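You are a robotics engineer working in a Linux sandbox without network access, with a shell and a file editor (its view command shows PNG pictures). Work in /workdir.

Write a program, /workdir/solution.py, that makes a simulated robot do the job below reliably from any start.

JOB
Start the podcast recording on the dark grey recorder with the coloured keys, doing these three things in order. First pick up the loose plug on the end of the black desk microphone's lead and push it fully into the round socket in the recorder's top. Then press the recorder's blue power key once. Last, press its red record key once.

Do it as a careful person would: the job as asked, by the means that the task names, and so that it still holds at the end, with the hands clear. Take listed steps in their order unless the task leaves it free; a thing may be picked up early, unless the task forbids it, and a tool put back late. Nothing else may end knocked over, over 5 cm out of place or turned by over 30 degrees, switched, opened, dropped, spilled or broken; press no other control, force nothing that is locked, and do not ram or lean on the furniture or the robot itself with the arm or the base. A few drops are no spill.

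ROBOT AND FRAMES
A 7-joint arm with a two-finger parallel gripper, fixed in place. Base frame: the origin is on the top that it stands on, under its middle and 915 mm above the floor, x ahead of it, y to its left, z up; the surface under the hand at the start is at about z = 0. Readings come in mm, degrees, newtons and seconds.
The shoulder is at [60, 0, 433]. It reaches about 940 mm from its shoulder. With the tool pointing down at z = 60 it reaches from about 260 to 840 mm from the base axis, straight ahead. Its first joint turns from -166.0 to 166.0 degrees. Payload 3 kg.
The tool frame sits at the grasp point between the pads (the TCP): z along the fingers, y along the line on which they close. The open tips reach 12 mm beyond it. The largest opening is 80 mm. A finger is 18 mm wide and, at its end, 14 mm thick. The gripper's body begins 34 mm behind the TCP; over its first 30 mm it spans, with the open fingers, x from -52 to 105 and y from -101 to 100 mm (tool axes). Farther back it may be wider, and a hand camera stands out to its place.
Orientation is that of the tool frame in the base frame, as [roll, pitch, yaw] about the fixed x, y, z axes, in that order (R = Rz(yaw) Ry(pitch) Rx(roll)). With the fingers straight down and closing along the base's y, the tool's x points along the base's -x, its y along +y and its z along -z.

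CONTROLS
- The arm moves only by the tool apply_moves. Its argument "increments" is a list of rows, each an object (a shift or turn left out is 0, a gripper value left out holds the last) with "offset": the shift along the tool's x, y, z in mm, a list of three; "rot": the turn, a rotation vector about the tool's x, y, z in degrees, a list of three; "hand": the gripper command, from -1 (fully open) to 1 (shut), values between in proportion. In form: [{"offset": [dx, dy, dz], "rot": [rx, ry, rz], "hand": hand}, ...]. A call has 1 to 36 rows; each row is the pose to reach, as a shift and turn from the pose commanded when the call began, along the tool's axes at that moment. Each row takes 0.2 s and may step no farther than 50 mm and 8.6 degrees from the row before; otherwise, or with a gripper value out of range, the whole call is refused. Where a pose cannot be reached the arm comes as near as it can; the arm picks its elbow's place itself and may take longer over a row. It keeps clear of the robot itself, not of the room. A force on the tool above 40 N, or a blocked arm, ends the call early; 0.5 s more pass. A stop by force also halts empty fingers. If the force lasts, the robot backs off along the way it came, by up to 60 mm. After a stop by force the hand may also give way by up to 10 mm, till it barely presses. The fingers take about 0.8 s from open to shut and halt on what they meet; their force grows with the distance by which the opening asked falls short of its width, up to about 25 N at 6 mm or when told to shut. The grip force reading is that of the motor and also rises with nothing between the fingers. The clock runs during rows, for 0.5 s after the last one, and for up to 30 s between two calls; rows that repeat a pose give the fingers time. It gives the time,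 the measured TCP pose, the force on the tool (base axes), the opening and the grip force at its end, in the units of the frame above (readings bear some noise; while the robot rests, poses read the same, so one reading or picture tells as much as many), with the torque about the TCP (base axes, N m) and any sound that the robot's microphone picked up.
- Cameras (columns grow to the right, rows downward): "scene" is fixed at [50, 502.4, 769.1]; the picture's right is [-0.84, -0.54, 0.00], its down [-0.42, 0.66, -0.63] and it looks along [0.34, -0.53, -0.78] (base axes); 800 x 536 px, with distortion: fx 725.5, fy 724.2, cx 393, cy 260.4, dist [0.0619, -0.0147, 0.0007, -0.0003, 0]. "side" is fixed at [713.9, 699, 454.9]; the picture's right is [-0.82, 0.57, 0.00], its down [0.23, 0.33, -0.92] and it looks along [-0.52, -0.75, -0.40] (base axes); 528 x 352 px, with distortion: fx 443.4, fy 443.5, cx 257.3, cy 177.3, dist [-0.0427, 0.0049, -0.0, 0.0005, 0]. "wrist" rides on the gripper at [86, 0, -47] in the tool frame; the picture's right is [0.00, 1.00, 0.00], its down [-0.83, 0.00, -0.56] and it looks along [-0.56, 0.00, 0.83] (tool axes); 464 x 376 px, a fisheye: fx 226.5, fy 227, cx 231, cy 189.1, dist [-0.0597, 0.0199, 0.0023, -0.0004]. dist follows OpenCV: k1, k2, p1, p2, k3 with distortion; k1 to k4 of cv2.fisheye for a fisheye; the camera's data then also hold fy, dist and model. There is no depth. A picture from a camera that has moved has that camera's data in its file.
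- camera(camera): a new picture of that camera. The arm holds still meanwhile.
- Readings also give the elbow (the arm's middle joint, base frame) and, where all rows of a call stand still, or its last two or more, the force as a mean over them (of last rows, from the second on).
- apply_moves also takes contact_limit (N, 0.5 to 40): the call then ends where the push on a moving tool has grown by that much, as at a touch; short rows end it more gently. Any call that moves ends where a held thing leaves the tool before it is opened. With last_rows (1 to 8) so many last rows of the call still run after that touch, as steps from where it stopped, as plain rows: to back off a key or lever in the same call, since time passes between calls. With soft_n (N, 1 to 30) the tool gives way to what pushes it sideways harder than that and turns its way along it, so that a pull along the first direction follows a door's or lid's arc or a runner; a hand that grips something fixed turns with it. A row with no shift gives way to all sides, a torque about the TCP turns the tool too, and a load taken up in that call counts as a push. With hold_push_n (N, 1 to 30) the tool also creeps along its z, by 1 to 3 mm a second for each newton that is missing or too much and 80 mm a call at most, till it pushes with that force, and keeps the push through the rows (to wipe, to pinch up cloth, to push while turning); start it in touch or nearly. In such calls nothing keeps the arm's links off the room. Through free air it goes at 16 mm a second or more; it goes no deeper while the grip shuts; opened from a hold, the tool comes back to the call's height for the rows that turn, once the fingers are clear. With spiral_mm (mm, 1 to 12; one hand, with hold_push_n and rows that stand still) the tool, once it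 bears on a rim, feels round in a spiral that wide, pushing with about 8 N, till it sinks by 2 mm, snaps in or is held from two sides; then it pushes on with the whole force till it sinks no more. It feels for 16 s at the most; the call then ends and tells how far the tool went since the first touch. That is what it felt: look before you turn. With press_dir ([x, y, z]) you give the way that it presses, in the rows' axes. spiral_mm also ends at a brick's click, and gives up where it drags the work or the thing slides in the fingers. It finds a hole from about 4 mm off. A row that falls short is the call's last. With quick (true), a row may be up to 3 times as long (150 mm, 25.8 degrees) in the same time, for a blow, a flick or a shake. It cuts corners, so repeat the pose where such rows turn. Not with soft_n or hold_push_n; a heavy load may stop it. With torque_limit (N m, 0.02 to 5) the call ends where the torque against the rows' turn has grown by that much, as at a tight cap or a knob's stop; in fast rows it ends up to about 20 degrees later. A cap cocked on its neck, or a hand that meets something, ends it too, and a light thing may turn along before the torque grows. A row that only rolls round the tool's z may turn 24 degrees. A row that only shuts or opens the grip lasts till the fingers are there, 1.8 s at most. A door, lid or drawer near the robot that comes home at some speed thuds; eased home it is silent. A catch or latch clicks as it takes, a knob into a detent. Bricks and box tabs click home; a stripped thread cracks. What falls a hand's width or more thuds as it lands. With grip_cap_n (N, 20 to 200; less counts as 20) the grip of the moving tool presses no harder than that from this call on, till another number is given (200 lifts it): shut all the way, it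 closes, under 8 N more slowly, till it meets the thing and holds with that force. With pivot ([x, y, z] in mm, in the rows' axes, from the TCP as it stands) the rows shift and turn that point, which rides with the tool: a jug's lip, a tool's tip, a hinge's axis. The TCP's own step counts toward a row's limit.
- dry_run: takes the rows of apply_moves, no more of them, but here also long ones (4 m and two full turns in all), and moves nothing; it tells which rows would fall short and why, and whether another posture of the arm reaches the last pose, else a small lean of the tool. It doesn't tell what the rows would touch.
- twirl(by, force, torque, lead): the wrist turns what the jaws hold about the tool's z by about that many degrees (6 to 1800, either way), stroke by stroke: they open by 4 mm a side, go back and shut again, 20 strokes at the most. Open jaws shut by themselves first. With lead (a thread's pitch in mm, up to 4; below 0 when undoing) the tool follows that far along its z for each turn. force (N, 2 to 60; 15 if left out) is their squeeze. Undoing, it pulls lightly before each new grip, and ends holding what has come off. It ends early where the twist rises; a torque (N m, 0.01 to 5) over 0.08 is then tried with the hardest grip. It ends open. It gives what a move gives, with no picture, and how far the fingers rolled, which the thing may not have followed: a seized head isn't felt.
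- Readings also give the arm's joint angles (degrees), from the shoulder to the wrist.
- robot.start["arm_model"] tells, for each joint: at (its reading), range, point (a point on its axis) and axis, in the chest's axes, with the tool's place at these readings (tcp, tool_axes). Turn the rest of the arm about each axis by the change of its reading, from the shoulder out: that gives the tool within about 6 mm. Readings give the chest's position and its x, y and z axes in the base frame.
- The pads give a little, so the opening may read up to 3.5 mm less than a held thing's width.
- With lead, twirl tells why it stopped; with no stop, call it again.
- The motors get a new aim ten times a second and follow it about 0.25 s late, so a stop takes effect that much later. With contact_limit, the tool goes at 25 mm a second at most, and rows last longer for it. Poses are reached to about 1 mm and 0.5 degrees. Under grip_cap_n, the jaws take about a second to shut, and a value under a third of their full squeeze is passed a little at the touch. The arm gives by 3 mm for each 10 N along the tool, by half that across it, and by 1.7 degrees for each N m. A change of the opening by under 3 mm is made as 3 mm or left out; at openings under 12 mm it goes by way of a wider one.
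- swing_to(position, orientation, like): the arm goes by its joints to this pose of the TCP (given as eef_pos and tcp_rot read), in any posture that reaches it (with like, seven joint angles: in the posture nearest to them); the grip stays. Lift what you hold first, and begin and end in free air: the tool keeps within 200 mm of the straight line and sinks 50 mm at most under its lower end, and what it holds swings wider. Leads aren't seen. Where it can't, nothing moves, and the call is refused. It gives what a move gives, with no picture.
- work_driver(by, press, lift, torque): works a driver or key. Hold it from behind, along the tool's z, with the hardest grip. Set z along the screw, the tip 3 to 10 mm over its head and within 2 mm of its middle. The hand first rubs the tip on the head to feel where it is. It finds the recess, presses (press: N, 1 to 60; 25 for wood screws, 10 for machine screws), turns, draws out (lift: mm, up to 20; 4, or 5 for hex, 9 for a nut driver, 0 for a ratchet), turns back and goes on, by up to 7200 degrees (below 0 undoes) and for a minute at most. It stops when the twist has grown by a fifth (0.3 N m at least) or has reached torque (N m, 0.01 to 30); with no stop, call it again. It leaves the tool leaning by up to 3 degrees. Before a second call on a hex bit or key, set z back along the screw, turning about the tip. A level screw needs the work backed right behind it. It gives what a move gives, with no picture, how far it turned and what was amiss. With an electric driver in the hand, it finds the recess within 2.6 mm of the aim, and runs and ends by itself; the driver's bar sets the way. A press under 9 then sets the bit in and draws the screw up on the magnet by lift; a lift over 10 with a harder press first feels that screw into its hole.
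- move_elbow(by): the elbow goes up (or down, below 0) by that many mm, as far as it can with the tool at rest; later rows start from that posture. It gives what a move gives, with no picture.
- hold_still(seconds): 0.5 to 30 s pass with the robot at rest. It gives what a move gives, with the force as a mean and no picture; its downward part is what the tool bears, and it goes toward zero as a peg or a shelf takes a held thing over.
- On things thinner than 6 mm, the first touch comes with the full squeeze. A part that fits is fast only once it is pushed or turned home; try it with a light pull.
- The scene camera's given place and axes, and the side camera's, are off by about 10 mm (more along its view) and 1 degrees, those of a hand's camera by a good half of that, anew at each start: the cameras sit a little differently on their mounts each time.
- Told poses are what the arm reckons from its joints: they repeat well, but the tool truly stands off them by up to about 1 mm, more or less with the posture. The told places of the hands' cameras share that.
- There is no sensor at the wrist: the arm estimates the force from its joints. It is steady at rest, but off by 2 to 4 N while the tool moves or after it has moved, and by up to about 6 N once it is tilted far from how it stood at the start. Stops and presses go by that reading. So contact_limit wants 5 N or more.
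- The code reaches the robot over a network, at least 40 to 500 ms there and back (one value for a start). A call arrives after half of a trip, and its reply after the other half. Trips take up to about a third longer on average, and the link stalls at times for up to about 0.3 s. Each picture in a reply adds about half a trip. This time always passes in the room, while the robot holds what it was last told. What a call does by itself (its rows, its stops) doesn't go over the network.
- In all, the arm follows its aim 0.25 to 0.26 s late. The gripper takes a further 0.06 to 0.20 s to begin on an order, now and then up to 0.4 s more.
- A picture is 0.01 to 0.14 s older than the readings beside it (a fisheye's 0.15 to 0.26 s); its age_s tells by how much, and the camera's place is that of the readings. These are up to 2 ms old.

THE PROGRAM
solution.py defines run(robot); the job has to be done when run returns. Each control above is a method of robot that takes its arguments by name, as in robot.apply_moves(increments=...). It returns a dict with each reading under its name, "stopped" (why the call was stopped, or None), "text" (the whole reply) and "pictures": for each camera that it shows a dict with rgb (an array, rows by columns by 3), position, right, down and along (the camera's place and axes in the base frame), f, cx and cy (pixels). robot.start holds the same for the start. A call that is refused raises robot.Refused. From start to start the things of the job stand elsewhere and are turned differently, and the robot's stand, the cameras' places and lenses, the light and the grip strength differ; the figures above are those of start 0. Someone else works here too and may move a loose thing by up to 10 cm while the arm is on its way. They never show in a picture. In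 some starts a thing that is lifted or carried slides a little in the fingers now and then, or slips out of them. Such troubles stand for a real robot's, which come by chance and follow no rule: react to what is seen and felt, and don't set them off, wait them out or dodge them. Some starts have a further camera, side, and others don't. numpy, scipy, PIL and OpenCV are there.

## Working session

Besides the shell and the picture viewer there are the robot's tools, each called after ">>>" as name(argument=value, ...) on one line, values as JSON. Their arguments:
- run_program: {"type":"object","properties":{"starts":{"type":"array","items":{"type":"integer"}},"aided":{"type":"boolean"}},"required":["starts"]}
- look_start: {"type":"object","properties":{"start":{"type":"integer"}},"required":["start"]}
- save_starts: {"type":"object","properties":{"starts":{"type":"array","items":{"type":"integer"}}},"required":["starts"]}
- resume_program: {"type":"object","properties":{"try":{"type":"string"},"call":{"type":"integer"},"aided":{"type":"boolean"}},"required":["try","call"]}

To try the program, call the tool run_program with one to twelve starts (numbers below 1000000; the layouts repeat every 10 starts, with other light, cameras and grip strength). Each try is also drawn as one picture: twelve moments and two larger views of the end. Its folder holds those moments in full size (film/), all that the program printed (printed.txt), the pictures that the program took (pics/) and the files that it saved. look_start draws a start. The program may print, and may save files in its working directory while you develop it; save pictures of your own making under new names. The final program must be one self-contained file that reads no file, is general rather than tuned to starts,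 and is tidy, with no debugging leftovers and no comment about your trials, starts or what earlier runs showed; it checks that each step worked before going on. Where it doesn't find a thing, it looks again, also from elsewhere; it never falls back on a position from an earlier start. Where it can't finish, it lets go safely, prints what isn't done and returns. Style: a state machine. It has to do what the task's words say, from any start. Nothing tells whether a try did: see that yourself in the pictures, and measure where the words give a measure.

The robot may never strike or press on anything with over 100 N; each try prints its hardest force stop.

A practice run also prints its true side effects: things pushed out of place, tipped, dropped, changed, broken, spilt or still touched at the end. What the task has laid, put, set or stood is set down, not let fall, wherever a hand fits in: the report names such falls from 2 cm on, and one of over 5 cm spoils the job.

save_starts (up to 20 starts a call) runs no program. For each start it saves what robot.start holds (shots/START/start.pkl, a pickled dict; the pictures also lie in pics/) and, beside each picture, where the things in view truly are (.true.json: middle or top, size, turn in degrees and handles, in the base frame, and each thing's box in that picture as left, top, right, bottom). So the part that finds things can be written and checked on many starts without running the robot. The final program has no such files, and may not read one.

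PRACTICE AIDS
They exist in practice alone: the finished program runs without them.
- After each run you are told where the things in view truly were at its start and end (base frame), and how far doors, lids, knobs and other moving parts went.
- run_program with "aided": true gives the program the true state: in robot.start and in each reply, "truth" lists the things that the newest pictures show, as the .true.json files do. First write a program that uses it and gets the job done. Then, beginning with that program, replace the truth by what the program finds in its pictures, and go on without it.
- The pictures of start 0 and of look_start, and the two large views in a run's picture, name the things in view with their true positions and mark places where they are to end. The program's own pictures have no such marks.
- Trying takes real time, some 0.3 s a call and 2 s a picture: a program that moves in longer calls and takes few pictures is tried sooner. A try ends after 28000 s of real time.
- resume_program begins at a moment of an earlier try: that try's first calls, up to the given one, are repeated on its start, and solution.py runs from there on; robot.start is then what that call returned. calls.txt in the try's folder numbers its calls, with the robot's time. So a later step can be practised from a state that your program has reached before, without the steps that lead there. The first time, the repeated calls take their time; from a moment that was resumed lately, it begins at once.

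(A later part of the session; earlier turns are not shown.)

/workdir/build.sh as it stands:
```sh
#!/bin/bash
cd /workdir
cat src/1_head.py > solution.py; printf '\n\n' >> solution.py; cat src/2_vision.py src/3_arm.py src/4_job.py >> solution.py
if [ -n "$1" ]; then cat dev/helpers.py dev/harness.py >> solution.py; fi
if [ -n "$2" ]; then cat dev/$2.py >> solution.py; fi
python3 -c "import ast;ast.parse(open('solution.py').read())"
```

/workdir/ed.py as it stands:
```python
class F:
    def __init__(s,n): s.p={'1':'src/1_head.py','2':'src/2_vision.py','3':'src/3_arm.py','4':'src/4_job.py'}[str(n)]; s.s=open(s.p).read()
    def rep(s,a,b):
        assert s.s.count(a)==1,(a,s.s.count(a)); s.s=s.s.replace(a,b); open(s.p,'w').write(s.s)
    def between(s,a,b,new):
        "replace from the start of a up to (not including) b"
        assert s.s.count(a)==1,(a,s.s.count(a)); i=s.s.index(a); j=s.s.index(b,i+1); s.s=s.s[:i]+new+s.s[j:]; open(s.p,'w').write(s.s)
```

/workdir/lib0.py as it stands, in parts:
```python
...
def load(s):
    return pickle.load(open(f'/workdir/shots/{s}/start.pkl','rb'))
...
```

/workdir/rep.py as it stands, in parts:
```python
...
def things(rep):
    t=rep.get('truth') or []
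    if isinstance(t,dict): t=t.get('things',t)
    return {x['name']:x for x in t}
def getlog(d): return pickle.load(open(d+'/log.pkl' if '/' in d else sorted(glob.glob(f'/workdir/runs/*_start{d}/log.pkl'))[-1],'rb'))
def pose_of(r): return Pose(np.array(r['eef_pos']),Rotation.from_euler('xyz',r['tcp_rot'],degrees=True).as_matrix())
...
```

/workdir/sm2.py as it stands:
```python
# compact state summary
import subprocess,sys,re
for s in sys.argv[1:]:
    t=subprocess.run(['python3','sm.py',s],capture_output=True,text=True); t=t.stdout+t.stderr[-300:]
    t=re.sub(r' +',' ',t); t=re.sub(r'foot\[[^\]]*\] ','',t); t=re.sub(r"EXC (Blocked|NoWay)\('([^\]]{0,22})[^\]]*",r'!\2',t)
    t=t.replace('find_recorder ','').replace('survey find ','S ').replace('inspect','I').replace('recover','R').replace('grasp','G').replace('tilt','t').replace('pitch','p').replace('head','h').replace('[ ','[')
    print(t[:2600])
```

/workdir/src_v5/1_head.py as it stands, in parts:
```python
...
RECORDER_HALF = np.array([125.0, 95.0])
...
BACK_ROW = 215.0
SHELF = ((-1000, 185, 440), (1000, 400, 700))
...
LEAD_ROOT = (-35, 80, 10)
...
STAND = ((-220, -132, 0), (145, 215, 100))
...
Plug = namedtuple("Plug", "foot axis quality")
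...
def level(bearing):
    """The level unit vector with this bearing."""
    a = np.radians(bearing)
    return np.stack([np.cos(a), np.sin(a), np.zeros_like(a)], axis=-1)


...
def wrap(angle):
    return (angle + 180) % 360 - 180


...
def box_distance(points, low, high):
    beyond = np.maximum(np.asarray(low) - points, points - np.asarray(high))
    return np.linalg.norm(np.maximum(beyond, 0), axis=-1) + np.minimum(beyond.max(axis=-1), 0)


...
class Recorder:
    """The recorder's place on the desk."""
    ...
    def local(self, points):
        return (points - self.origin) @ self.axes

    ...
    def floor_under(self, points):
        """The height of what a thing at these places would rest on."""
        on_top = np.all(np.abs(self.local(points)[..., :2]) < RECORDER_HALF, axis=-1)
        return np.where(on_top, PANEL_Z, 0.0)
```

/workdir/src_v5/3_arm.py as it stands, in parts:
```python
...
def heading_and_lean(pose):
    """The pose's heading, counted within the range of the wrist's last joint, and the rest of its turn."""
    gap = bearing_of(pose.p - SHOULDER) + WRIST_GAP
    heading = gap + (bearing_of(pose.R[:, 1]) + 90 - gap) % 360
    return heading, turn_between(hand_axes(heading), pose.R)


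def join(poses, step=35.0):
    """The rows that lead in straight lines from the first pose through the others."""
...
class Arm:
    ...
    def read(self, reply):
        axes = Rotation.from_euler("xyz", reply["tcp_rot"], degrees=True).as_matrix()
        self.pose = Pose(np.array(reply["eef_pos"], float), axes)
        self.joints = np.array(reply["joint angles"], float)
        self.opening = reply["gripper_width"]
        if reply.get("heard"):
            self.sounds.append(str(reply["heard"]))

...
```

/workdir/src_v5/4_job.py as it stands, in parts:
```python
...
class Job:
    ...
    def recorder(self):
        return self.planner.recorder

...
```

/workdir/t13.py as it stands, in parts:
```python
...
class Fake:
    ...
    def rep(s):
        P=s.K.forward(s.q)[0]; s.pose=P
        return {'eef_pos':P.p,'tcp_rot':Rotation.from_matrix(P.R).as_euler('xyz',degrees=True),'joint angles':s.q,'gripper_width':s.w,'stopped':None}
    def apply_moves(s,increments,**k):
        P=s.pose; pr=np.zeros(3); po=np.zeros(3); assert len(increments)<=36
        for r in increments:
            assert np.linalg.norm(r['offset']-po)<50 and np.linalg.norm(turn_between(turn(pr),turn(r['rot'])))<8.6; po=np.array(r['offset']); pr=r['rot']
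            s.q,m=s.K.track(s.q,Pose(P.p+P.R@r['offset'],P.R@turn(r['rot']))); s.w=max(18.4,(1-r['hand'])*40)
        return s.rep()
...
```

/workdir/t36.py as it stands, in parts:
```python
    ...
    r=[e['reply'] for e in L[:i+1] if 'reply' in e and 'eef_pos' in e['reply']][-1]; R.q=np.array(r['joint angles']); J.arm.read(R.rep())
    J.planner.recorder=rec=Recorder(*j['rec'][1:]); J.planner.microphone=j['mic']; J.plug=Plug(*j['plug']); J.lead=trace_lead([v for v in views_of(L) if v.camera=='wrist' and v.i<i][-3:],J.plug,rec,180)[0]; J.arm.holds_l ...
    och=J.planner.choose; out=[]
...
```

View /workdir/view/a.png

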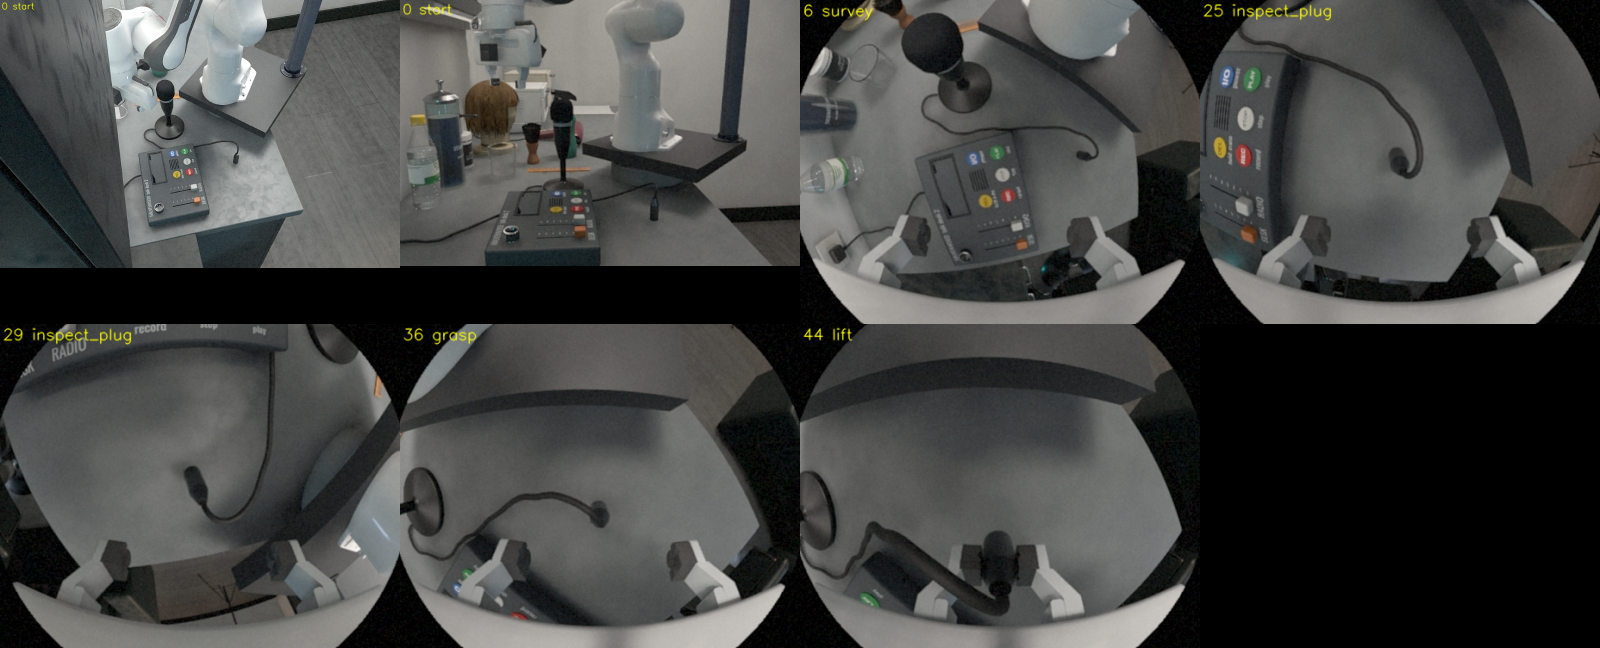

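```bash
cd /workdir; cat > t43.py <<'E'
exec(open("rep.py").read().split("if __name__")[0])
for s in sys.argv[1:]:
    L=getlog(s); out=[]; 
    for i,e in enumerate(L):
        if e['kind']=='state':
            j=e['job']; rec=Recorder(*j['rec'][1:]) if j['rec'] else None; mic=j['mic']
            if e['name']=='grasp': out.append('lih%.0f mic%s'%(j['lead_in_hand'],rec.local(mic).round()[:2]))
            if e['name']=='carry': break
            continue
        if e.get('state') in('carry',) and e['kind']!='camera':
            r=e['reply']; P=pose_of(r); h,l=heading_and_lean(P); p=things(r).get('microphone plug')
            out.append('%s h%.0f %s st%.0f t%s'%(rec.local(P.p).round().astype(int),wrap(h-rec.yaw),l.round().astype(int)[:2],np.linalg.norm(rec.local(P.p)+[0,0,17]-[200,50,10]),p and p['tilt']))
    print(s,' | '.join(out))
E
python3 t43.py 37 47 57 107 100 101 102 103 104 105 106 108
```

```text
37 lih0 mic[249. -34.] | lih0 mic[243. -29.] | lih5 mic[243. -29.] | lih8 mic[243. -29.] | [  9 -95 240] h12 [-2  3] st344 t6 | [  4  62 110] h32 [0 0] st228 t2
47 lih45 mic[237. -35.] | [  0 -89 239] h-18 [0 2] st346 t23 | [  9  37 110] h-5 [0 0] st224 t25
57 lih47 mic[232. -29.] | [  64 -205  226] h-25 [ 8 25] st371 t8 | [-12 -38 227] h-15 [0 0] st328 t25 | [  9  36 110] h-7 [0 0] st224 t25
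107 lih65 mic[232. -30.] | [  62 -206  227] h-42 [15 21] st373 t17 | [-11 -39 226] h-24 [0 0] st327 t30 | [  9  33 110] h-10 [0 0] st225 t30
100 lih59 mic[232. -30.] | [  58 -201  228] h-51 [0 0] st373 t14 | [  9  33 110] h-10 [0 0] st225 t14
101 lih56 mic[232. -29.] | [ 100 -235  214] h-25 [4 9] st375 t8 | [-11 -57 234] h-16 [0 0] st338 t16 | [ 10  33 110] h-10 [0 0] st224 t16
102 lih-51 mic[232. -29.] | [ 101 -200  219] h-170 [  1 -10] st352 t6 | [ 17 -29 221] h117 [0 0] st303 t4 | [-16  78 110] h70 [0 0] st248 t4
103 lih32 mic[232. -33.] | [  18 -150  243] h17 [0 0] st369 t14 | [ 11  46 111] h8 [0 0] st223 t14
104 lih-52 mic[232. -29.] | [  98 -197  221] h-179 [ 1 -9] st351 t13 | [ 17 -28 222] h113 [0 0] st304 t4 | [-16  79 110] h70 [0 0] st247 t4
105 lih-49 mic[232. -29.] | [ 169 -234  198] h137 [0 0] st352 t16 | [ 17 -36 230] h92 [0 0] st312 t16 | [-16  78 110] h70 [0 0] st247 t16
106 lih-51 mic[232. -29.] | [  44 -133  246] h124 [ -8 -13] st349 t29 | [-17  78 109] h70 [0 0] st248 t15
108 lih-43 mic[232. -25.] | [  31 -102  241] h81 [-5  0] st337 t17 | [-17  78 110] h70 [0 0] st248 t12
```

```bash
cd /workdir; python3 - <<'E'
from ed import F
f=F(4)
f.rep('CARRY_RADIUS = 245.0','CARRY_RADIUS = 215.0')
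f.rep('itertools.product((0, 30, -30), (0, 35, 70))','itertools.product((0, 30, 60), (0, 35, 70))')
f.rep('options.append((abs(wider) / 6 + lower / 7, poses + [goal]))','options.append((wider / 5 + lower / 7, poses + [goal]))')
E
./build.sh dev; timeout 550 python3 t13.py 100 101 102 103 104 105 106 107 108 109 | grep -o "^1.. \||carry.*|check" | paste - -
```

```text
100 	|carry 0/0 |ins 0/0 |check
101 	|carry 0/0 |ins 0/0 |check
102 	|carry 0/0 |ins 0/0 |check
103 	|carry 0/0 |ins 0/0 |check
104 	|carry 0/0 |ins 0/0 |check
105 	|carry 0/0 |ins 0/0 |check
106 	|carry 0/0 |ins 0/0 |check
107 	|carry 0/0 |ins 0/0 |check
108 	|carry 0/0 |ins 0/0 |check
109 	|carry 0/0 |ins 0/0 |check
```

```bash
cd /workdir; grep -n "BACK_ROW\|SHELF\|LEAD_ROOT\|\.yaw" src/*.py | grep -v "^src/1" | cut -c1-170; cat dev/helpers.py
```

```text
src/2_vision.py:191:    start = np.concatenate([recorder.origin[:2], [recorder.yaw, 0], np.zeros(6 * len(cameras))])
src/2_vision.py:259:    total *= (box_distance(local[..., :2], -RECORDER_HALF, RECORDER_HALF) > 35) & (local[..., 1] < BACK_ROW)
src/2_vision.py:280:    free &= (np.linalg.norm(local[..., :2] - SOCKET, axis=-1) > 14) & (local[..., 1] < BACK_ROW)
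src/3_arm.py:245:                         np.minimum(BACK_ROW - local[:, 1], box_distance(local, *SHELF)), microphone]) - radii
src/3_arm.py:260:            stretch = np.linalg.norm(centres[1] + 9 * UP - self.microphone - self.recorder.axes @ LEAD_ROOT)
src/4_job.py:83:                 or abs(wrap(recorder.yaw - self.recorder.yaw)) > 1.5)
src/4_job.py:106:        return self.recorder.yaw + np.clip(self.LEAD_AT_SOCKET - self.lead_in_hand, -10, 70)
src/4_job.py:191:        spot = self.recorder.key(name) + (6 * level(self.recorder.yaw - 90 * tries) if tries > 1 else 0)
src/4_job.py:194:            axes = hand_axes(self.recorder.yaw + heading, tilt)
src/4_job.py:242:                view = self.look_at(self.recorder.point(*point), self.recorder.yaw + heading + aside, distance, tilt)
src/4_job.py:370:            self.arm.move(within_reach(Pose(self.recorder.point(-10, -20, 170), hand_axes(self.recorder.yaw + 10))))
src/4_job.py:439:        view = self.look_at(self.recorder.point(-30, 20, 70), self.recorder.yaw - 70 + aside, 200)
src/4_job.py:472:        self.look_at(self.recorder.point(0, -20, PANEL_Z), self.recorder.yaw - 70, 280, 10)
_HELPERS=('foot_height','socket_heading','stand_off','leave_plug','next_step','put_back')
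```

```bash
cd /workdir; python3 - <<'E'
from ed import F
f=F(3)
f.rep('''        self.recorder = None
        self.microphone = None
''','''        self.recorder = None
        # The recorder's place as first measured, which also tells where the back of the desk is.
        self.desk = None
        self.microphone = None
''')
f.rep('''        local = self.recorder.local(centres)
        knobs''','''        local, on_desk = self.recorder.local(centres), (self.desk or self.recorder).local(centres)
        knobs''')
f.rep('np.minimum(BACK_ROW - local[:, 1], box_distance(local, *SHELF))','np.minimum(BACK_ROW - on_desk[:, 1], box_distance(on_desk, *SHELF))')
f.rep('self.microphone - self.recorder.axes @ LEAD_ROOT','self.microphone - self.desk.axes @ LEAD_ROOT')
f=F(4)
f.rep('''        self.planner.recorder, self.eyes.errors = recorder, errors
''','''        self.planner.recorder, self.planner.desk, self.eyes.errors = recorder, self.planner.desk or recorder, errors
''')
E
sed -i 's/J.planner.recorder=rec=Recorder/J.planner.desk=J.planner.recorder=rec=Recorder/' t13.py; grep -n "planner.recorder" t36.py gd.py | cut -c1-150
cat > dev/exp2.py <<'E'

# ---- practice experiment: shift the beliefs, as if things had been moved
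_RNG = [None]; _SEEN = set()
def _shift(job, lo=50, hi=100):
    if _RNG[0] is None: _RNG[0] = np.random.default_rng(int(job.arm.robot.start['pictures']['scene']['rgb'].sum()))
    return _RNG[0].uniform(lo, hi) * level(_RNG[0].uniform(0, 360))
def _hook(name, act):
    f = getattr(Job, name)
    @functools.wraps(f)
    def g(self):
        if name not in _SEEN: _SEEN.add(name); act(self)
        return f(self)
    setattr(Job, name, g)
def _plug(job):
    while True:
        s = _shift(job); p = job.plug.foot + s
        if job.recorder.floor_under(p) == job.recorder.floor_under(job.plug.foot) and box_distance(p, *STAND) > 90 and abs(box_distance(job.recorder.local(p)[:2], -RECORDER_HALF, RECORDER_HALF)) > 40: break
    job.plug = Plug(p, job.plug.axis, 1); job.lead = job.lead + s; print('plug', s.round()[:2])
def _rec(job):
    s = _shift(job); r = job.recorder
    while job.recorder.local(r.origin + s)[1] > 30: s = _shift(job)
    job.planner.recorder = Recorder(*(r.origin + s)[:2], r.yaw + _RNG[0].uniform(-20, 20)); print('rec', (s @ r.axes).round()[:2])
_hook('grasp', _plug); _hook('aim', _rec); _hook('press_power', _rec); _hook('press_record', _rec)
E
./build.sh dev exp2
```

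```text
t36.py:6:    J.planner.recorder=rec=Recorder(*j['rec'][1:]); J.planner.microphone=j['mic']; J.plug=Plug(*j['plug']); J.lead=trace_lead([v for v in vie
```

>>> run_program(starts=[110,113,115,117,118], aided=true)

```text
start 110: the program ran to its end; ended at 213 s after 120 calls; force stops 0; side effects: none; picture: runs/017_start110/film.png
truly, at the start (base frame, mm): microphone plug middle [283.0, 266.0, 25.0], turned 177.0 degrees; podcast recorder middle [467.0, 142.0, 30.0], turned -135.0 degrees; recorder power key middle [387.0, 87.0, 44.0], slid to -0.0 (shut 0.0, open 2.0); record key middle [414.0, 173.0, 44.0], slid to -0.0 (shut 0.0, open 2.0); foam windscreen middle [279.0, -3.0, 212.0], turned -135.0 degrees; radio fader middle [455.0, 217.0, 51.0], slid to 0.0 (shut 0.0, open 70.0); desk fader middle [486.0, 249.0, 51.0], slid to 0.0 (shut 0.0, open 70.0); stop key middle [385.0, 145.0, 44.0], slid to -0.0 (shut 0.0, open 2.0); play key middle [357.0, 117.0, 44.0], slid to -0.0 (shut 0.0, open 2.0); erase key middle [443.0, 144.0, 44.0], slid to -0.0 (shut 0.0, open 2.0); desk microphone cord middle [313.0, 100.0, 23.0]
truly, at the end (base frame, mm): microphone plug middle [570.0, 166.0, 70.0], turned -140.0 degrees; podcast recorder middle [467.0, 141.0, 30.0], turned -135.0 degrees; recorder power key middle [387.0, 87.0, 44.0], slid to -0.0 (shut 0.0, open 2.0); record key middle [414.0, 173.0, 44.0], slid to -0.0 (shut 0.0, open 2.0); radio fader middle [455.0, 217.0, 51.0], slid to 0.0 (shut 0.0, open 70.0); erase key middle [444.0, 144.0, 44.0], slid to -0.0 (shut 0.0, open 2.0); stop key middle [386.0, 145.0, 44.0], slid to -0.0 (shut 0.0, open 2.0); desk microphone cord middle [445.0, 68.0, 57.0]; play key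 middle [357.0, 117.0, 44.0], slid to -0.0 (shut 0.0, open 2.0); desk fader middle [487.0, 249.0, 51.0], slid to 0.0 (shut 0.0, open 70.0); foam windscreen middle [279.0, -3.0, 212.0], turned -135.0 degrees; desk microphone middle [279.0, -3.0, 108.0], turned -135.0 degrees; podcast recorder cord middle [643.0, -31.0, 20.0]; water bottle middle [566.0, -170.0, 107.0], turned -135.0 degrees; tool cabinet top drawer middle [273.0, 144.0, -150.0], slid to 0.0 (shut 0.0, open 430.0); podcast recorder plug middle [734.0, -98.0, 130.0], turned -135.0 degrees
truly, parts that move: recorder power key slides from 0 (shut) to 2 (open) mm: -0 at the start, -0 to -0 on the way, -0 at the end; record key slides from 0 (shut) to 2 (open) mm: -0 at the start, -0 to -0 on the way, -0 at the end; radio fader slides from 0 (shut) to 70 (open) mm: 0 at the start, 0 to 0 on the way, 0 at the end; desk fader slides from 0 (shut) to 70 (open) mm: 0 at the start, 0 to 0 on the way, 0 at the end; stop key slides from 0 (shut) to 2 (open) mm: -0 at the start, -0 to -0 on the way, -0 at the end; play key slides from 0 (shut) to 2 (open) mm: -0 at the start, -0 to -0 on the way, -0 at the end; erase key slides from 0 (shut) to 2 (open) mm: -0 at the start, -0 to -0 on the way, -0 at the end; tool cabinet top drawer slides from 0 (shut) to 430 (open) mm: 0 at the start, 0 to 0 on the way, 0 at the end
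plug [ 86. -26.]
rec [51. -3.]
rec [61. 23.]
rec [-25. -73.]
The microphone is plugged in, and the power key and the record key have each been pressed once.

start 113: the program ran to its end; ended at 179 s after 112 calls; force stops 0; side effects: none; picture: runs/017_start113/film.png
truly, at the start (base frame, mm): microphone plug middle [56.0, 642.0, 27.0], turned 174.0 degrees; podcast recorder middle [280.0, 530.0, 30.0], turned -90.0 degrees; recorder power key middle [262.0, 435.0, 44.0], slid to -0.0 (shut 0.0, open 2.0); record key middle [220.0, 515.0, 44.0], slid to -0.0 (shut 0.0, open 2.0); foam windscreen middle [250.0, 295.0, 212.0], turned -90.0 degrees; desk microphone cord middle [207.0, 476.0, 46.0]; play key middle [220.0, 435.0, 44.0], slid to -0.0 (shut 0.0, open 2.0); desk microphone middle [250.0, 295.0, 108.0], turned -90.0 degrees; stop key middle [220.0, 475.0, 44.0], slid to -0.0 (shut 0.0, open 2.0); radio fader middle [218.0, 575.0, 51.0], slid to 0.0 (shut 0.0, open 70.0); erase key middle [262.0, 515.0, 44.0], slid to -0.0 (shut 0.0, open 2.0); desk fader middle [218.0, 620.0, 51.0], slid to 0.0 (shut 0.0, open 70.0)
truly, at the end (base frame, mm): microphone plug middle [335.0, 620.0, 70.0], turned 166.0 degrees; podcast recorder middle [280.0, 530.0, 30.0], turned -90.0 degrees; recorder power key middle [262.0, 435.0, 44.0], slid to -0.0 (shut 0.0, open 2.0); record key middle [220.0, 515.0, 44.0], slid to -0.0 (shut 0.0, open 2.0); radio fader middle [218.0, 575.0, 51.0], slid to 0.0 (shut 0.0, open 70.0); erase key middle [262.0, 515.0, 44.0], slid to -0.0 (shut 0.0, open 2.0); stop key middle [220.0, 475.0, 44.0], slid to -0.0 (shut 0.0, open 2.0); play key middle [220.0, 435.0, 44.0], slid to -0.0 (shut 0.0, open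 2.0); desk fader middle [218.0, 620.0, 51.0], slid to 0.0 (shut 0.0, open 70.0); foam windscreen middle [250.0, 295.0, 212.0], turned -90.0 degrees; desk microphone cord middle [385.0, 458.0, 75.0]; desk microphone middle [250.0, 295.0, 108.0], turned -90.0 degrees; podcast recorder cord middle [527.0, 533.0, 20.0]; water bottle middle [570.0, 380.0, 107.0], turned -90.0 degrees; tool cabinet top drawer middle [141.0, 395.0, -150.0], slid to 0.0 (shut 0.0, open 430.0); podcast recorder plug middle [638.0, 550.0, 130.0], turned -90.0 degrees
truly, parts that move: recorder power key slides from 0 (shut) to 2 (open) mm: -0 at the start, -0 to -0 on the way, -0 at the end; record key slides from 0 (shut) to 2 (open) mm: -0 at the start, -0 to -0 on the way, -0 at the end; play key slides from 0 (shut) to 2 (open) mm: -0 at the start, -0 to -0 on the way, -0 at the end; stop key slides from 0 (shut) to 2 (open) mm: -0 at the start, -0 to -0 on the way, -0 at the end; radio fader slides from 0 (shut) to 70 (open) mm: 0 at the start, 0 to 0 on the way, 0 at the end; erase key slides from 0 (shut) to 2 (open) mm: -0 at the start, -0 to -0 on the way, -0 at the end; desk fader slides from 0 (shut) to 70 (open) mm: 0 at the start, 0 to 0 on the way, 0 at the end; tool cabinet top drawer slides from 0 (shut) to 430 (open) mm: 0 at the start, 0 to 0 on the way, 0 at the end
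plug [52. 47.]
rec [-74. -30.]
rec [-52. -25.]
rec [ 57. -77.]
The microphone is plugged in, and the power key and the record key have each been pressed once.

start 115: the program ran to its end; ended at 196 s after 120 calls; force stops 0; side effects: none; picture: runs/017_start115/film.png
truly, at the start (base frame, mm): microphone plug middle [297.0, 409.0, 25.0], turned 39.0 degrees; podcast recorder middle [643.0, 248.0, 30.0], turned -135.0 degrees; recorder power key middle [564.0, 193.0, 44.0], slid to -0.0 (shut 0.0, open 2.0); record key middle [590.0, 279.0, 44.0], slid to -0.0 (shut 0.0, open 2.0); desk microphone cord middle [418.0, 234.0, 34.0]; foam windscreen middle [456.0, 103.0, 212.0], turned -135.0 degrees
truly, at the end (base frame, mm): microphone plug middle [746.0, 272.0, 70.0], turned -28.0 degrees; podcast recorder middle [643.0, 248.0, 30.0], turned -135.0 degrees; recorder power key middle [564.0, 193.0, 44.0], slid to -0.0 (shut 0.0, open 2.0); record key middle [590.0, 279.0, 44.0], slid to -0.0 (shut 0.0, open 2.0); radio fader middle [631.0, 323.0, 51.0], slid to 0.0 (shut 0.0, open 70.0); erase key middle [620.0, 250.0, 44.0], slid to -0.0 (shut 0.0, open 2.0); stop key middle [562.0, 251.0, 44.0], slid to -0.0 (shut 0.0, open 2.0); desk microphone cord middle [591.0, 187.0, 60.0]; play key middle [534.0, 223.0, 44.0], slid to -0.0 (shut 0.0, open 2.0); desk fader middle [663.0, 355.0, 51.0], slid to 0.0 (shut 0.0, open 70.0); foam windscreen middle [456.0, 103.0, 212.0], turned -135.0 degrees; desk microphone middle [456.0, 103.0, 108.0], turned -135.0 degrees; lid middle [742.0, -63.0, 210.0], turned -135.0 degrees; podcast recorder cord middle [820.0, 75.0, 20.0]; water bottle middle [742.0, -63.0, 107.0], turned -135.0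 degrees; tool cabinet top drawer middle [450.0, 251.0, -150.0], slid to 0.0 (shut 0.0, open 430.0)
truly, parts that move: recorder power key slides from 0 (shut) to 2 (open) mm: -0 at the start, -0 to -0 on the way, -0 at the end; record key slides from 0 (shut) to 2 (open) mm: -0 at the start, -0 to -0 on the way, -0 at the end; radio fader slides from 0 (shut) to 70 (open) mm: 0 at the start, 0 to 0 on the way, 0 at the end; desk fader slides from 0 (shut) to 70 (open) mm: 0 at the start, 0 to 0 on the way, 0 at the end; stop key slides from 0 (shut) to 2 (open) mm: -0 at the start, -0 to -0 on the way, -0 at the end; erase key slides from 0 (shut) to 2 (open) mm: -0 at the start, -0 to -0 on the way, -0 at the end; play key slides from 0 (shut) to 2 (open) mm: -0 at the start, -0 to -0 on the way, -0 at the end; tool cabinet top drawer slides from 0 (shut) to 430 (open) mm: 0 at the start, 0 to 0 on the way, 0 at the end
plug [-3. 72.]
rec [45. 25.]
rec [ 49. -47.]
rec [-35. -36.]
The microphone is plugged in, and the power key and the record key have each been pressed once.

start 117: the program ran to its end; ended at 191 s after 117 calls; force stops 0; side effects: none; picture: runs/017_start117/film.png
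truly, at the start (base frame, mm): microphone plug middle [240.0, 165.0, 25.0], turned -167.0 degrees; podcast recorder middle [431.0, 35.0, 30.0], turned -135.0 degrees; recorder power key middle [351.0, -19.0, 44.0], slid to -0.0 (shut 0.0, open 2.0); record key middle [378.0, 67.0, 44.0], slid to -0.0 (shut 0.0, open 2.0); foam windscreen middle [244.0, -110.0, 212.0], turned -135.0 degrees; lid middle [530.0, -276.0, 210.0], turned -135.0 degrees; desk microphone middle [244.0, -110.0, 108.0], turned -135.0 degrees; erase key middle [408.0, 37.0, 44.0], slid to -0.0 (shut 0.0, open 2.0); play key middle [322.0, 11.0, 44.0], slid to -0.0 (shut 0.0, open 2.0); stop key middle [350.0, 39.0, 44.0], slid to -0.0 (shut 0.0, open 2.0); bench disinfectant jar lid middle [431.0, -361.0, 256.0], turned -135.0 degrees; radio fader middle [419.0, 111.0, 51.0], slid to 0.0 (shut 0.0, open 70.0); desk microphone cord middle [277.0, -6.0, 23.0]; water bottle middle [530.0, -276.0, 107.0], turned -135.0 degrees; desk fader middle [451.0, 143.0, 51.0], slid to 0.0 (shut 0.0, open 70.0); disinfectant refill bottle middle [566.0, -212.0, 576.0], turned -135.0 degrees
truly, at the end (base frame, mm): microphone plug middle [534.0, 60.0, 70.0], turned -140.0 degrees; podcast recorder middle [431.0, 35.0, 30.0], turned -135.0 degrees; recorder power key middle [351.0, -19.0, 44.0], slid to -0.0 (shut 0.0, open 2.0); record key middle [378.0, 67.0, 44.0], slid to -0.0 (shut 0.0, open 2.0); radio fader middle [419.0, 111.0, 51.0], slid to 0.0 (shut 0.0, open 70.0); erase key middle [408.0, 37.0, 44.0], slid to -0.0 (shut 0.0, open 2.0); stop key middle [350.0, 39.0, 44.0], slid to -0.0 (shut 0.0, open 2.0); desk microphone cord middle [403.0, -37.0, 60.0]; play key middle [322.0, 11.0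, 44.0], slid to -0.0 (shut 0.0, open 2.0); desk fader middle [451.0, 143.0, 51.0], slid to 0.0 (shut 0.0, open 70.0); foam windscreen middle [244.0, -110.0, 212.0], turned -135.0 degrees; desk microphone middle [244.0, -110.0, 108.0], turned -135.0 degrees; lid middle [530.0, -276.0, 210.0], turned -135.0 degrees; podcast recorder cord middle [608.0, -137.0, 20.0]; water bottle middle [530.0, -276.0, 107.0], turned -135.0 degrees; tool cabinet top drawer middle [237.0, 38.0, -150.0], slid to 0.0 (shut 0.0, open 430.0)
truly, parts that move: recorder power key slides from 0 (shut) to 2 (open) mm: -0 at the start, -0 to 0.2 on the way, -0 at the end; record key slides from 0 (shut) to 2 (open) mm: -0 at the start, -0 to -0 on the way, -0 at the end; erase key slides from 0 (shut) to 2 (open) mm: -0 at the start, -0 to -0 on the way, -0 at the end; play key slides from 0 (shut) to 2 (open) mm: -0 at the start, -0 to -0 on the way, -0 at the end; stop key slides from 0 (shut) to 2 (open) mm: -0 at the start, -0 to -0 on the way, -0 at the end; radio fader slides from 0 (shut) to 70 (open) mm: 0 at the start, 0 to 0 on the way, 0 at the end; desk fader slides from 0 (shut) to 70 (open) mm: 0 at the start, 0 to 0 on the way, 0 at the end; tool cabinet top drawer slides from 0 (shut) to 430 (open) mm: 0 at the start, 0 to 0 on the way, 0 at the end
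plug [53. 51.]
rec [-26. -59.]
rec [ 22. -58.]
rec [-76.  -7.]
The microphone is plugged in, and the power key and the record key have each been pressed once.

start 118: the program ran to its end; ended at 204 s after 129 calls; force stops 0; side effects: none; picture: runs/017_start118/film.png
truly, at the start (base frame, mm): microphone plug middle [64.0, 460.0, 25.0], turned -1.0 degrees; podcast recorder middle [230.0, 330.0, 30.0], turned -90.0 degrees; recorder power key middle [212.0, 235.0, 44.0], slid to -0.0 (shut 0.0, open 2.0); record key middle [170.0, 315.0, 44.0], slid to -0.0 (shut 0.0, open 2.0); desk fader middle [168.0, 420.0, 51.0], slid to 0.0 (shut 0.0, open 70.0); radio fader middle [168.0, 375.0, 51.0], slid to 0.0 (shut 0.0, open 70.0); erase key middle [212.0, 315.0, 44.0], slid to -0.0 (shut 0.0, open 2.0); desk microphone cord middle [182.0, 278.0, 46.0]; stop key middle [170.0, 275.0, 44.0], slid to -0.0 (shut 0.0, open 2.0); play key middle [170.0, 235.0, 44.0], slid to -0.0 (shut 0.0, open 2.0); foam windscreen middle [200.0, 95.0, 212.0], turned -90.0 degrees; mirror light switch middle [586.0, 480.0, 285.0], turned to 8.0 degrees (shut -8.0, open 8.0); lid middle [520.0, 180.0, 210.0], turned -90.0 degrees; podcast recorder cord middle [477.0, 333.0, 20.0]; podcast recorder plug middle [588.0, 350.0, 130.0], turned -90.0 degrees; desk microphone middle [200.0, 95.0, 108.0], turned -90.0 degrees
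truly, at the end (base frame, mm): microphone plug middle [285.0, 420.0, 70.0], turned -14.0 degrees; podcast recorder middle [230.0, 330.0, 30.0], turned -90.0 degrees; recorder power key middle [212.0, 235.0, 44.0], slid to -0.0 (shut 0.0, open 2.0); record key middle [170.0, 315.0, 44.0], slid to -0.0 (shut 0.0, open 2.0); radio fader middle [168.0, 375.0, 51.0], slid to 0.0 (shut 0.0, open 70.0); erase key middle [212.0, 315.0, 44.0], slid to -0.0 (shut 0.0, open 2.0); stop key middle [170.0, 275.0, 44.0], slid to -0.0 (shut 0.0, open 2.0); play key middle [170.0, 235.0, 44.0], slid to -0.0 (shut 0.0, open 2.0); desk fader middle [168.0, 420.0, 51.0], slid to 0.0 (shut 0.0, open 70.0); foam windscreen middle [200.0, 95.0, 212.0], turned -90.0 degrees; desk microphone cord middle [336.0, 263.0, 42.0]; desk microphone middle [200.0, 95.0, 108.0], turned -90.0 degrees; lid middle [520.0, 180.0, 210.0], turned -90.0 degrees; podcast recorder cord middle [477.0, 333.0, 20.0]; water bottle middle [520.0, 180.0, 107.0], turned -90.0 degrees; tool cabinet top drawer middle [91.0, 195.0, -150.0], slid to 0.0 (shut 0.0, open 430.0)
truly, parts that move: recorder power key slides from 0 (shut) to 2 (open) mm: -0 at the start, -0 to -0 on the way, -0 at the end; record key slides from 0 (shut) to 2 (open) mm: -0 at the start, -0 to -0 on the way, -0 at the end; desk fader slides from 0 (shut) to 70 (open) mm: 0 at the start, 0 to 0 on the way, 0 at the end; radio fader slides from 0 (shut) to 70 (open) mm: 0 at the start, 0 to 0 on the way, 0 at the end; erase key slides from 0 (shut) to 2 (open) mm: -0 at the start, -0 to -0 on the way, -0 at the end; stop key slides from 0 (shut) to 2 (open) mm: -0 at the start, -0 to -0 on the way, -0 at the end; play key slides from 0 (shut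) to 2 (open) mm: -0 at the start, -0 to -0 on the way, -0 at the end; mirror light switch turns from -8 (shut) to 8 (open) degrees: 8 at the start, 8 to 8 on the way, 8 at the end
plug [53. 60.]
rec [-77.  21.]
rec [ 86. -44.]
Interrupted in press_power: there is no free way
rec [-54.  28.]
The microphone is plugged in, and the power key and the record key have each been pressed once.
```

```bash
cd /workdir; python3 sm2.py 117 118; python3 - <<'E'
exec(open("rep.py").read().split("if __name__")[0])
L=getlog('117')
for i,e in enumerate(L):
    if 'reply' not in e: continue
    t=things(e['reply']).get('recorder power key')
    if t and i==0: print(t)
    if t and any(isinstance(v,dict) or k in('slid','slide','joint') for k,v in t.items()):
        pass
    if t and e.get('state')=='press_power': print(i,e['kind'],{k:v for k,v in t.items() if k not in('name','box','size')}, e['reply'].get('heard'), np.round(e['reply'].get('eef_pos',[0]),1), e['reply'].get('force'))
E
```

```text
117 survey find{14s} I[q0.86 at[43 -228 25] t0/1 err[0.1 -0. -0.9]] G I I[q0.88 at[43 -228 25] t0/1 err[0.3 -0.3 -0.2]] G[p25 h-35] lift[p19 q0.85 err[-2. 0.1 0.5] t0/6] carry aim[p19 q0.85 err[-2. -0.7 -0.6] t27/20] aim[p28 q0.54 err[-0. -0.6 1.5] t26/28] insert[z45 t1 snap] release check power check power[click] record check record[click] finish

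118 survey find{13s} I[q0.88 at[-131 -165 25] t3/4 err[-0.1 -1.3 0.8]] G I I[q0.79 at[-131 -165 25] t3/4 err[-0.1 -2. 1.3]] G[p15 h84] lift[p14 q0.96 err[-1.5 -0.2 -0.1] t3/3] carry aim[p14 q0.96 err[-1. -0.3 0.5] t15/14] aim[p14 q0.96 err[-0.4 -0.6 -0.2] t14/14] insert[z45 t0 snap] release check power[!there is no free way')] R[at[-158 129 70] t0] survey check power[click] record check record[click] finish

{'name': 'recorder power key', 'centre': [351.0, -19.0, 44.0], 'handles': [[351.0, -19.0, 46.0]], 'moves': 'slides', 'axis': [0.0, 0.0, -1.0], 'now': -0.0, 'shut_open': [0.0, 2.0]}
102 apply_moves {'centre': [351.0, -19.0, 44.0], 'handles': [[351.0, -19.0, 46.0]], 'moves': 'slides', 'axis': [0.0, 0.0, -1.0], 'now': -0.0, 'shut_open': [0.0, 2.0]} None [443.1  52.9 188.4] [1.8, -0.3, 0.1]
103 swing_to {'centre': [351.0, -19.0, 44.0], 'handles': [[351.0, -19.0, 46.0]], 'moves': 'slides', 'axis': [0.0, 0.0, -1.0], 'now': -0.0, 'shut_open': [0.0, 2.0]} None [278.   33.5 170. ] [2.6, 0.2, -0.7]
104 camera {'centre': [351.0, -19.0, 44.0], 'handles': [[351.0, -19.0, 46.0]], 'moves': 'slides', 'axis': [0.0, 0.0, -1.0], 'now': -0.0, 'shut_open': [0.0, 2.0]} None [0] None
112 apply_moves {'centre': [351.0, -19.0, 44.0], 'handles': [[351.0, -19.0, 46.0]], 'moves': 'slides', 'axis': [0.0, 0.0, -1.0], 'now': -0.0, 'shut_open': [0.0, 2.0]} None [384.5  61.7 188.3] [-0.5, 0.5, -0.2]
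113 swing_to {'centre': [351.0, -19.0, 44.0], 'handles': [[351.0, -19.0, 46.0]], 'moves': 'slides', 'axis': [0.0, 0.0, -1.0], 'now': -0.0, 'shut_open': [0.0, 2.0]} None [348.1 -18.6 170.1] [1.9, 1.0, -1.3]
114 camera {'centre': [351.0, -19.0, 44.0], 'handles': [[351.0, -19.0, 46.0]], 'moves': 'slides', 'axis': [0.0, 0.0, -1.0], 'now': -0.0, 'shut_open': [0.0, 2.0]} None [0] None
115 apply_moves {'centre': [351.0, -19.0, 44.0], 'handles': [[351.0, -19.0, 46.0]], 'moves': 'slides', 'axis': [0.0, 0.0, -1.0], 'now': -0.0, 'shut_open': [0.0, 2.0]} None [348.1 -19.2  69.8] [0.1, 1.1, 0.9]
116 apply_moves {'centre': [351.0, -19.0, 44.0], 'handles': [[351.0, -19.0, 46.0]], 'moves': 'slides', 'axis': [0.0, 0.0, -1.0], 'now': -0.0, 'shut_open': [0.0, 2.0]} click [348.3 -17.7  75.6] [0.8, -1.2, -0.9]
117 apply_moves {'centre': [351.0, -19.0, 44.0], 'handles': [[351.0, -19.0, 46.0]], 'moves': 'slides', 'axis': [0.0, 0.0, -1.0], 'now': -0.0, 'shut_open': [0.0, 2.0]} None [349.1 -19.2 100.1] [1.4, -0.2, -1.2]
```

```bash
cd /workdir; ls runs | head -12; ls runs/003* runs/004* | head -40; grep -rl "click" runs/00[1-5]*/printed.txt; grep -h -i -B2 -A2 "click" runs/00[1-4]*/printed.txt | cut -c1-220 | head -60
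```

```text
002_start0
003_start0
004_start1
004_start3
004_start5
004_start6
004_start8
004_start9
005_start20
006_start20
007_start21
007_start22
runs/003_start0:
calls.txt
film
film.png
log.pkl
pics
printed.txt
solution.py

runs/004_start1:
calls.pkl
calls.txt
film
film.png
log.pkl
pics
printed.txt
solution.py

runs/004_start3:
calls.pkl
calls.txt
film
film.png
log.pkl
pics
printed.txt
solution.py

runs/004_start5:
calls.pkl
calls.txt
film
film.png
log.pkl
pics
printed.txt
solution.py

runs/004_start6:
runs/003_start0/printed.txt
STOP stopped in row 5: the force on the tool changed by as much as was asked; the commanded pose now lies on the row's line, as far along as the tool got
pressed t 53.4 p [414.2 172.7  56.8] cmd [414.2 172.7  56.8] rot [-179.9, 0.3, -134.9] F [1.4, 1.9, 0.3] T [-0.04, -0.01, 0.06] w 0.0 ff 18.5 st stopped in row 5: the force on the tool changed by as much as was asked; th
     heard: click
     hardest press of base, trunk or arm so far: 42 N
     stops so far: 2
```

```bash
cd /workdir; tail -14 runs/016_start100/calls.txt; python3 - <<'E'
import pickle
L=pickle.load(open('/workdir/runs/016_start100/log.pkl','rb'))
n=0
for i,e in enumerate(L):
    if e['kind'] not in('state','start'):
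        n+=1
        if e['reply'].get('heard')=='click': print(n,e['state']); last=e['args']
rows=last['increments']
open('/workdir/solution.py','w').write('''
def run(robot):
    rows=%r
    def show(r): print([(t['name'],t['now']) for t in r['truth'] if 'key' in t['name']], r.get('heard'), r['eef_pos'], r['force'], r['stopped'])
    show(robot.apply_moves(increments=rows[:-2], contact_limit=11))
    show(robot.apply_moves(increments=[{'offset':[0,0,-15]}]*2))
''' % [{k:([round(x,3) for x in v] if k!='hand' else v) for k,v in r.items()} for r in rows])
E
```

```text
55 104.6 s camera
56 106.9 s apply_moves
57 108.2 s apply_moves
58 115.6 s apply_moves
59 116.8 s apply_moves
60 118.4 s apply_moves
61 119.8 s swing_to
62 119.9 s camera
63 122.2 s apply_moves
64 129.5 s apply_moves
65 130.7 s apply_moves
66 132.4 s apply_moves
67 133.6 s swing_to
68 133.7 s camera
58 press_power
64 press_record
```

>>> resume_program(try="016_start100", call=63, aided=true)

```text
start 100: the program ran to its end; ended at 130 s after 2 calls; force stops 0; side effects: none; picture: runs/018_start100/film.png
truly, at the start (base frame, mm): microphone plug middle [283.0, 266.0, 25.0], turned 177.0 degrees; podcast recorder middle [467.0, 141.0, 30.0], turned -135.0 degrees; recorder power key middle [387.0, 87.0, 44.0], slid to -0.0 (shut 0.0, open 2.0); record key middle [414.0, 173.0, 44.0], slid to -0.0 (shut 0.0, open 2.0); foam windscreen middle [279.0, -4.0, 212.0], turned -135.0 degrees; bench disinfectant jar lid middle [467.0, -255.0, 256.0], turned -135.0 degrees; desk microphone middle [279.0, -4.0, 108.0], turned -135.0 degrees; green spray bottle trigger middle [107.0, -215.0, 190.0], turned to -0.0 degrees (shut 0.0, open 20.0); lid middle [566.0, -170.0,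 210.0], turned -135.0 degrees; neck brush middle [194.0, -230.0, 65.0], turned -135.0 degrees; styling gel jar pump middle [363.0, -356.0, 162.0], slid to -0.0 (shut 0.0, open 14.0); bench disinfectant jar middle [467.0, -255.0, 118.0], turned -135.0 degrees; glass middle [329.0, -202.0, 46.0], turned -135.0 degrees; water bottle middle [566.0, -170.0, 107.0], turned -135.0 degrees; cutting comb middle [187.0, -117.0, 2.0], turned -45.0 degrees; play key middle [357.0, 117.0, 44.0], slid to -0.0 (shut 0.0, open 2.0)
truly, at the end (base frame, mm): microphone plug middle [569.0, 166.0, 70.0], turned -143.0 degrees; podcast recorder middle [467.0, 141.0, 30.0], turned -135.0 degrees; recorder power key middle [387.0, 87.0, 44.0], slid to -0.0 (shut 0.0, open 2.0); record key middle [414.0, 173.0, 44.0], slid to -0.0 (shut 0.0, open 2.0); stop key middle [385.0, 145.0, 44.0], slid to -0.0 (shut 0.0, open 2.0); erase key middle [443.0, 144.0, 44.0], slid to -0.0 (shut 0.0, open 2.0); radio fader middle [455.0, 217.0, 51.0], slid to 0.0 (shut 0.0, open 70.0); play key middle [357.0, 117.0, 44.0], slid to -0.0 (shut 0.0, open 2.0); desk microphone cord middle [444.0, 70.0, 57.0]; desk fader middle [487.0, 249.0, 51.0], slid to 0.0 (shut 0.0, open 70.0); desk microphone middle [279.0, -4.0, 108.0], turned -135.0 degrees; tool cabinet top drawer middle [273.0, 144.0, -150.0], slid to 0.0 (shut 0.0, open 430.0); foam windscreen middle [279.0, -4.0, 212.0], turned -135.0 degrees; podcast recorder cord middle [643.0, -31.0, 20.0]; cutting comb middle [187.0, -117.0, 2.0], turned -45.0 degrees; water bottle middle [566.0, -170.0, 107.0], turned -135.0 degrees
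truly, parts that move: recorder power key slides from 0 (shut) to 2 (open) mm: -0 at the start, -0 to -0 on the way, -0 at the end; record key slides from 0 (shut) to 2 (open) mm: -0 at the start, -0 to 1.5 on the way, -0 at the end; green spray bottle trigger turns from 0 (shut) to 20 (open) degrees: -0 at the start, -0 to -0 on the way, -0 at the end; styling gel jar pump slides from 0 (shut) to 14 (open) mm: -0 at the start, -0 to -0 on the way, -0 at the end; play key slides from 0 (shut) to 2 (open) mm: -0 at the start, -0 to -0 on the way, -0 at the end; radio fader slides from 0 (shut) to 70 (open) mm: 0 at the start, 0 to 0 on the way, 0 at the end; stop key slides from 0 (shut) to 2 (open) mm: -0 at the start, -0 to -0 on the way, -0 at the end; desk fader slides from 0 (shut) to 70 (open) mm: 0 at the start, 0 to 0 on the way, 0 at the end
[('recorder power key', -0.0), ('record key', 1.5), ('stop key', -0.0), ('erase key', -0.0), ('play key', -0.0)] click [406.7, 173.7, 57.5] [-2.1, -0.8, 9.0] None
[('recorder power key', -0.0), ('record key', -0.0), ('stop key', -0.0), ('erase key', -0.0), ('play key', -0.0)] None [409.8, 172.8, 69.3] [-1.0, -0.3, -0.6] None
```

```bash
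cd /workdir; cat > solution.py <<'E'
import numpy as np
from scipy.spatial.transform import Rotation
def run(robot):
    R=Rotation.from_euler('xyz',robot.start['tcp_rot'],degrees=True).as_matrix()
    def go(d):
        r=robot.apply_moves(increments=[{'offset':(np.array([0,0,-d])@R).tolist()}]*3)
        print([t['now'] for t in r['truth'] if t['name'] in('record key','recorder power key')], r.get('heard'), r['eef_pos'][2], r['force'][2], r['stopped'])
    go(8)
    for i in range(14): go(1)
    for i in range(6): go(-3)
E
```

```text
(no output)
```

>>> resume_program(try="016_start100", call=63, aided=true)

```text
start 100: the program ran to its end; ended at 148 s after 21 calls; force stops 0; side effects: none; picture: runs/019_start100/film.png
truly, at the start (base frame, mm): microphone plug middle [283.0, 266.0, 25.0], turned 177.0 degrees; podcast recorder middle [467.0, 141.0, 30.0], turned -135.0 degrees; recorder power key middle [387.0, 87.0, 44.0], slid to -0.0 (shut 0.0, open 2.0); record key middle [414.0, 173.0, 44.0], slid to -0.0 (shut 0.0, open 2.0); foam windscreen middle [279.0, -4.0, 212.0], turned -135.0 degrees; bench disinfectant jar lid middle [467.0, -255.0, 256.0], turned -135.0 degrees; desk microphone middle [279.0, -4.0, 108.0], turned -135.0 degrees; green spray bottle trigger middle [107.0, -215.0, 190.0], turned to -0.0 degrees (shut 0.0, open 20.0); lid middle [566.0, -170.0, 210.0], turned -135.0 degrees; neck brush middle [194.0, -230.0, 65.0], turned -135.0 degrees; styling gel jar pump middle [363.0, -356.0, 162.0], slid to -0.0 (shut 0.0, open 14.0); bench disinfectant jar middle [467.0, -255.0, 118.0], turned -135.0 degrees; glass middle [329.0, -202.0, 46.0], turned -135.0 degrees; water bottle middle [566.0, -170.0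, 107.0], turned -135.0 degrees; cutting comb middle [187.0, -117.0, 2.0], turned -45.0 degrees; play key middle [357.0, 117.0, 44.0], slid to -0.0 (shut 0.0, open 2.0)
truly, at the end (base frame, mm): microphone plug middle [569.0, 166.0, 70.0], turned -143.0 degrees; podcast recorder middle [467.0, 141.0, 30.0], turned -135.0 degrees; recorder power key middle [387.0, 87.0, 44.0], slid to -0.0 (shut 0.0, open 2.0); record key middle [414.0, 173.0, 44.0], slid to -0.0 (shut 0.0, open 2.0); stop key middle [385.0, 145.0, 44.0], slid to -0.0 (shut 0.0, open 2.0); erase key middle [443.0, 144.0, 44.0], slid to -0.0 (shut 0.0, open 2.0); radio fader middle [455.0, 217.0, 51.0], slid to 0.0 (shut 0.0, open 70.0); play key middle [357.0, 117.0, 44.0], slid to -0.0 (shut 0.0, open 2.0); desk microphone cord middle [444.0, 70.0, 57.0]; desk fader middle [487.0, 249.0, 51.0], slid to 0.0 (shut 0.0, open 70.0); desk microphone middle [279.0, -4.0, 108.0], turned -135.0 degrees; tool cabinet top drawer middle [273.0, 144.0, -150.0], slid to 0.0 (shut 0.0, open 430.0); foam windscreen middle [279.0, -4.0, 212.0], turned -135.0 degrees; podcast recorder cord middle [643.0, -31.0, 20.0]; cutting comb middle [187.0, -117.0, 2.0], turned -45.0 degrees; water bottle middle [566.0, -170.0, 107.0], turned -135.0 degrees
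truly, parts that move: recorder power key slides from 0 (shut) to 2 (open) mm: -0 at the start, -0 to -0 on the way, -0 at the end; record key slides from 0 (shut) to 2 (open) mm: -0 at the start, -0 to 1.5 on the way, -0 at the end; green spray bottle trigger turns from 0 (shut) to 20 (open) degrees: -0 at the start, -0 to -0 on the way, -0 at the end; styling gel jar pump slides from 0 (shut) to 14 (open) mm: -0 at the start, -0 to -0 on the way, -0 at the end; play key slides from 0 (shut) to 2 (open) mm: -0 at the start, -0 to -0 on the way, -0 at the end; stop key slides from 0 (shut) to 2 (open) mm: -0 at the start, -0 to -0 on the way, -0 at the end; erase key slides from 0 (shut) to 2 (open) mm: -0 at the start, -0 to -0 on the way, -0 at the end; radio fader slides from 0 (shut) to 70 (open) mm: 0 at the start, 0 to 0 on the way, 0 at the end
[-0.0, -0.0] None 60.6 1.4 None
[-0.0, -0.0] None 59.6 0.5 None
[-0.0, 0.3] click 59.0 1.1 None
[-0.0, 1.0] None 58.2 1.8 None
[-0.0, 1.5] None 57.7 3.5 None
[-0.0, 1.5] None 57.7 6.9 None
[-0.0, 1.5] None 57.6 10.2 None
[-0.0, 1.5] None 57.6 13.3 None
[-0.0, 1.5] None 57.5 16.3 None
[-0.0, 1.5] None 57.4 19.5 None
[-0.0, 1.5] None 57.4 22.6 None
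[-0.0, 1.5] None 57.4 25.6 None
[-0.0, 1.5] None 57.3 28.8 None
[-0.0, 1.5] None 57.3 31.8 None
[-0.0, 1.5] None 57.3 31.8 None
[-0.0, 1.5] None 57.3 25.9 None
[-0.0, 1.5] None 57.5 16.9 None
[-0.0, 1.5] None 57.7 8.0 None
[-0.0, 0.4] None 58.9 1.9 None
[-0.0, -0.0] None 60.7 -1.0 None
[-0.0, -0.0] None 64.2 -1.7 None
```

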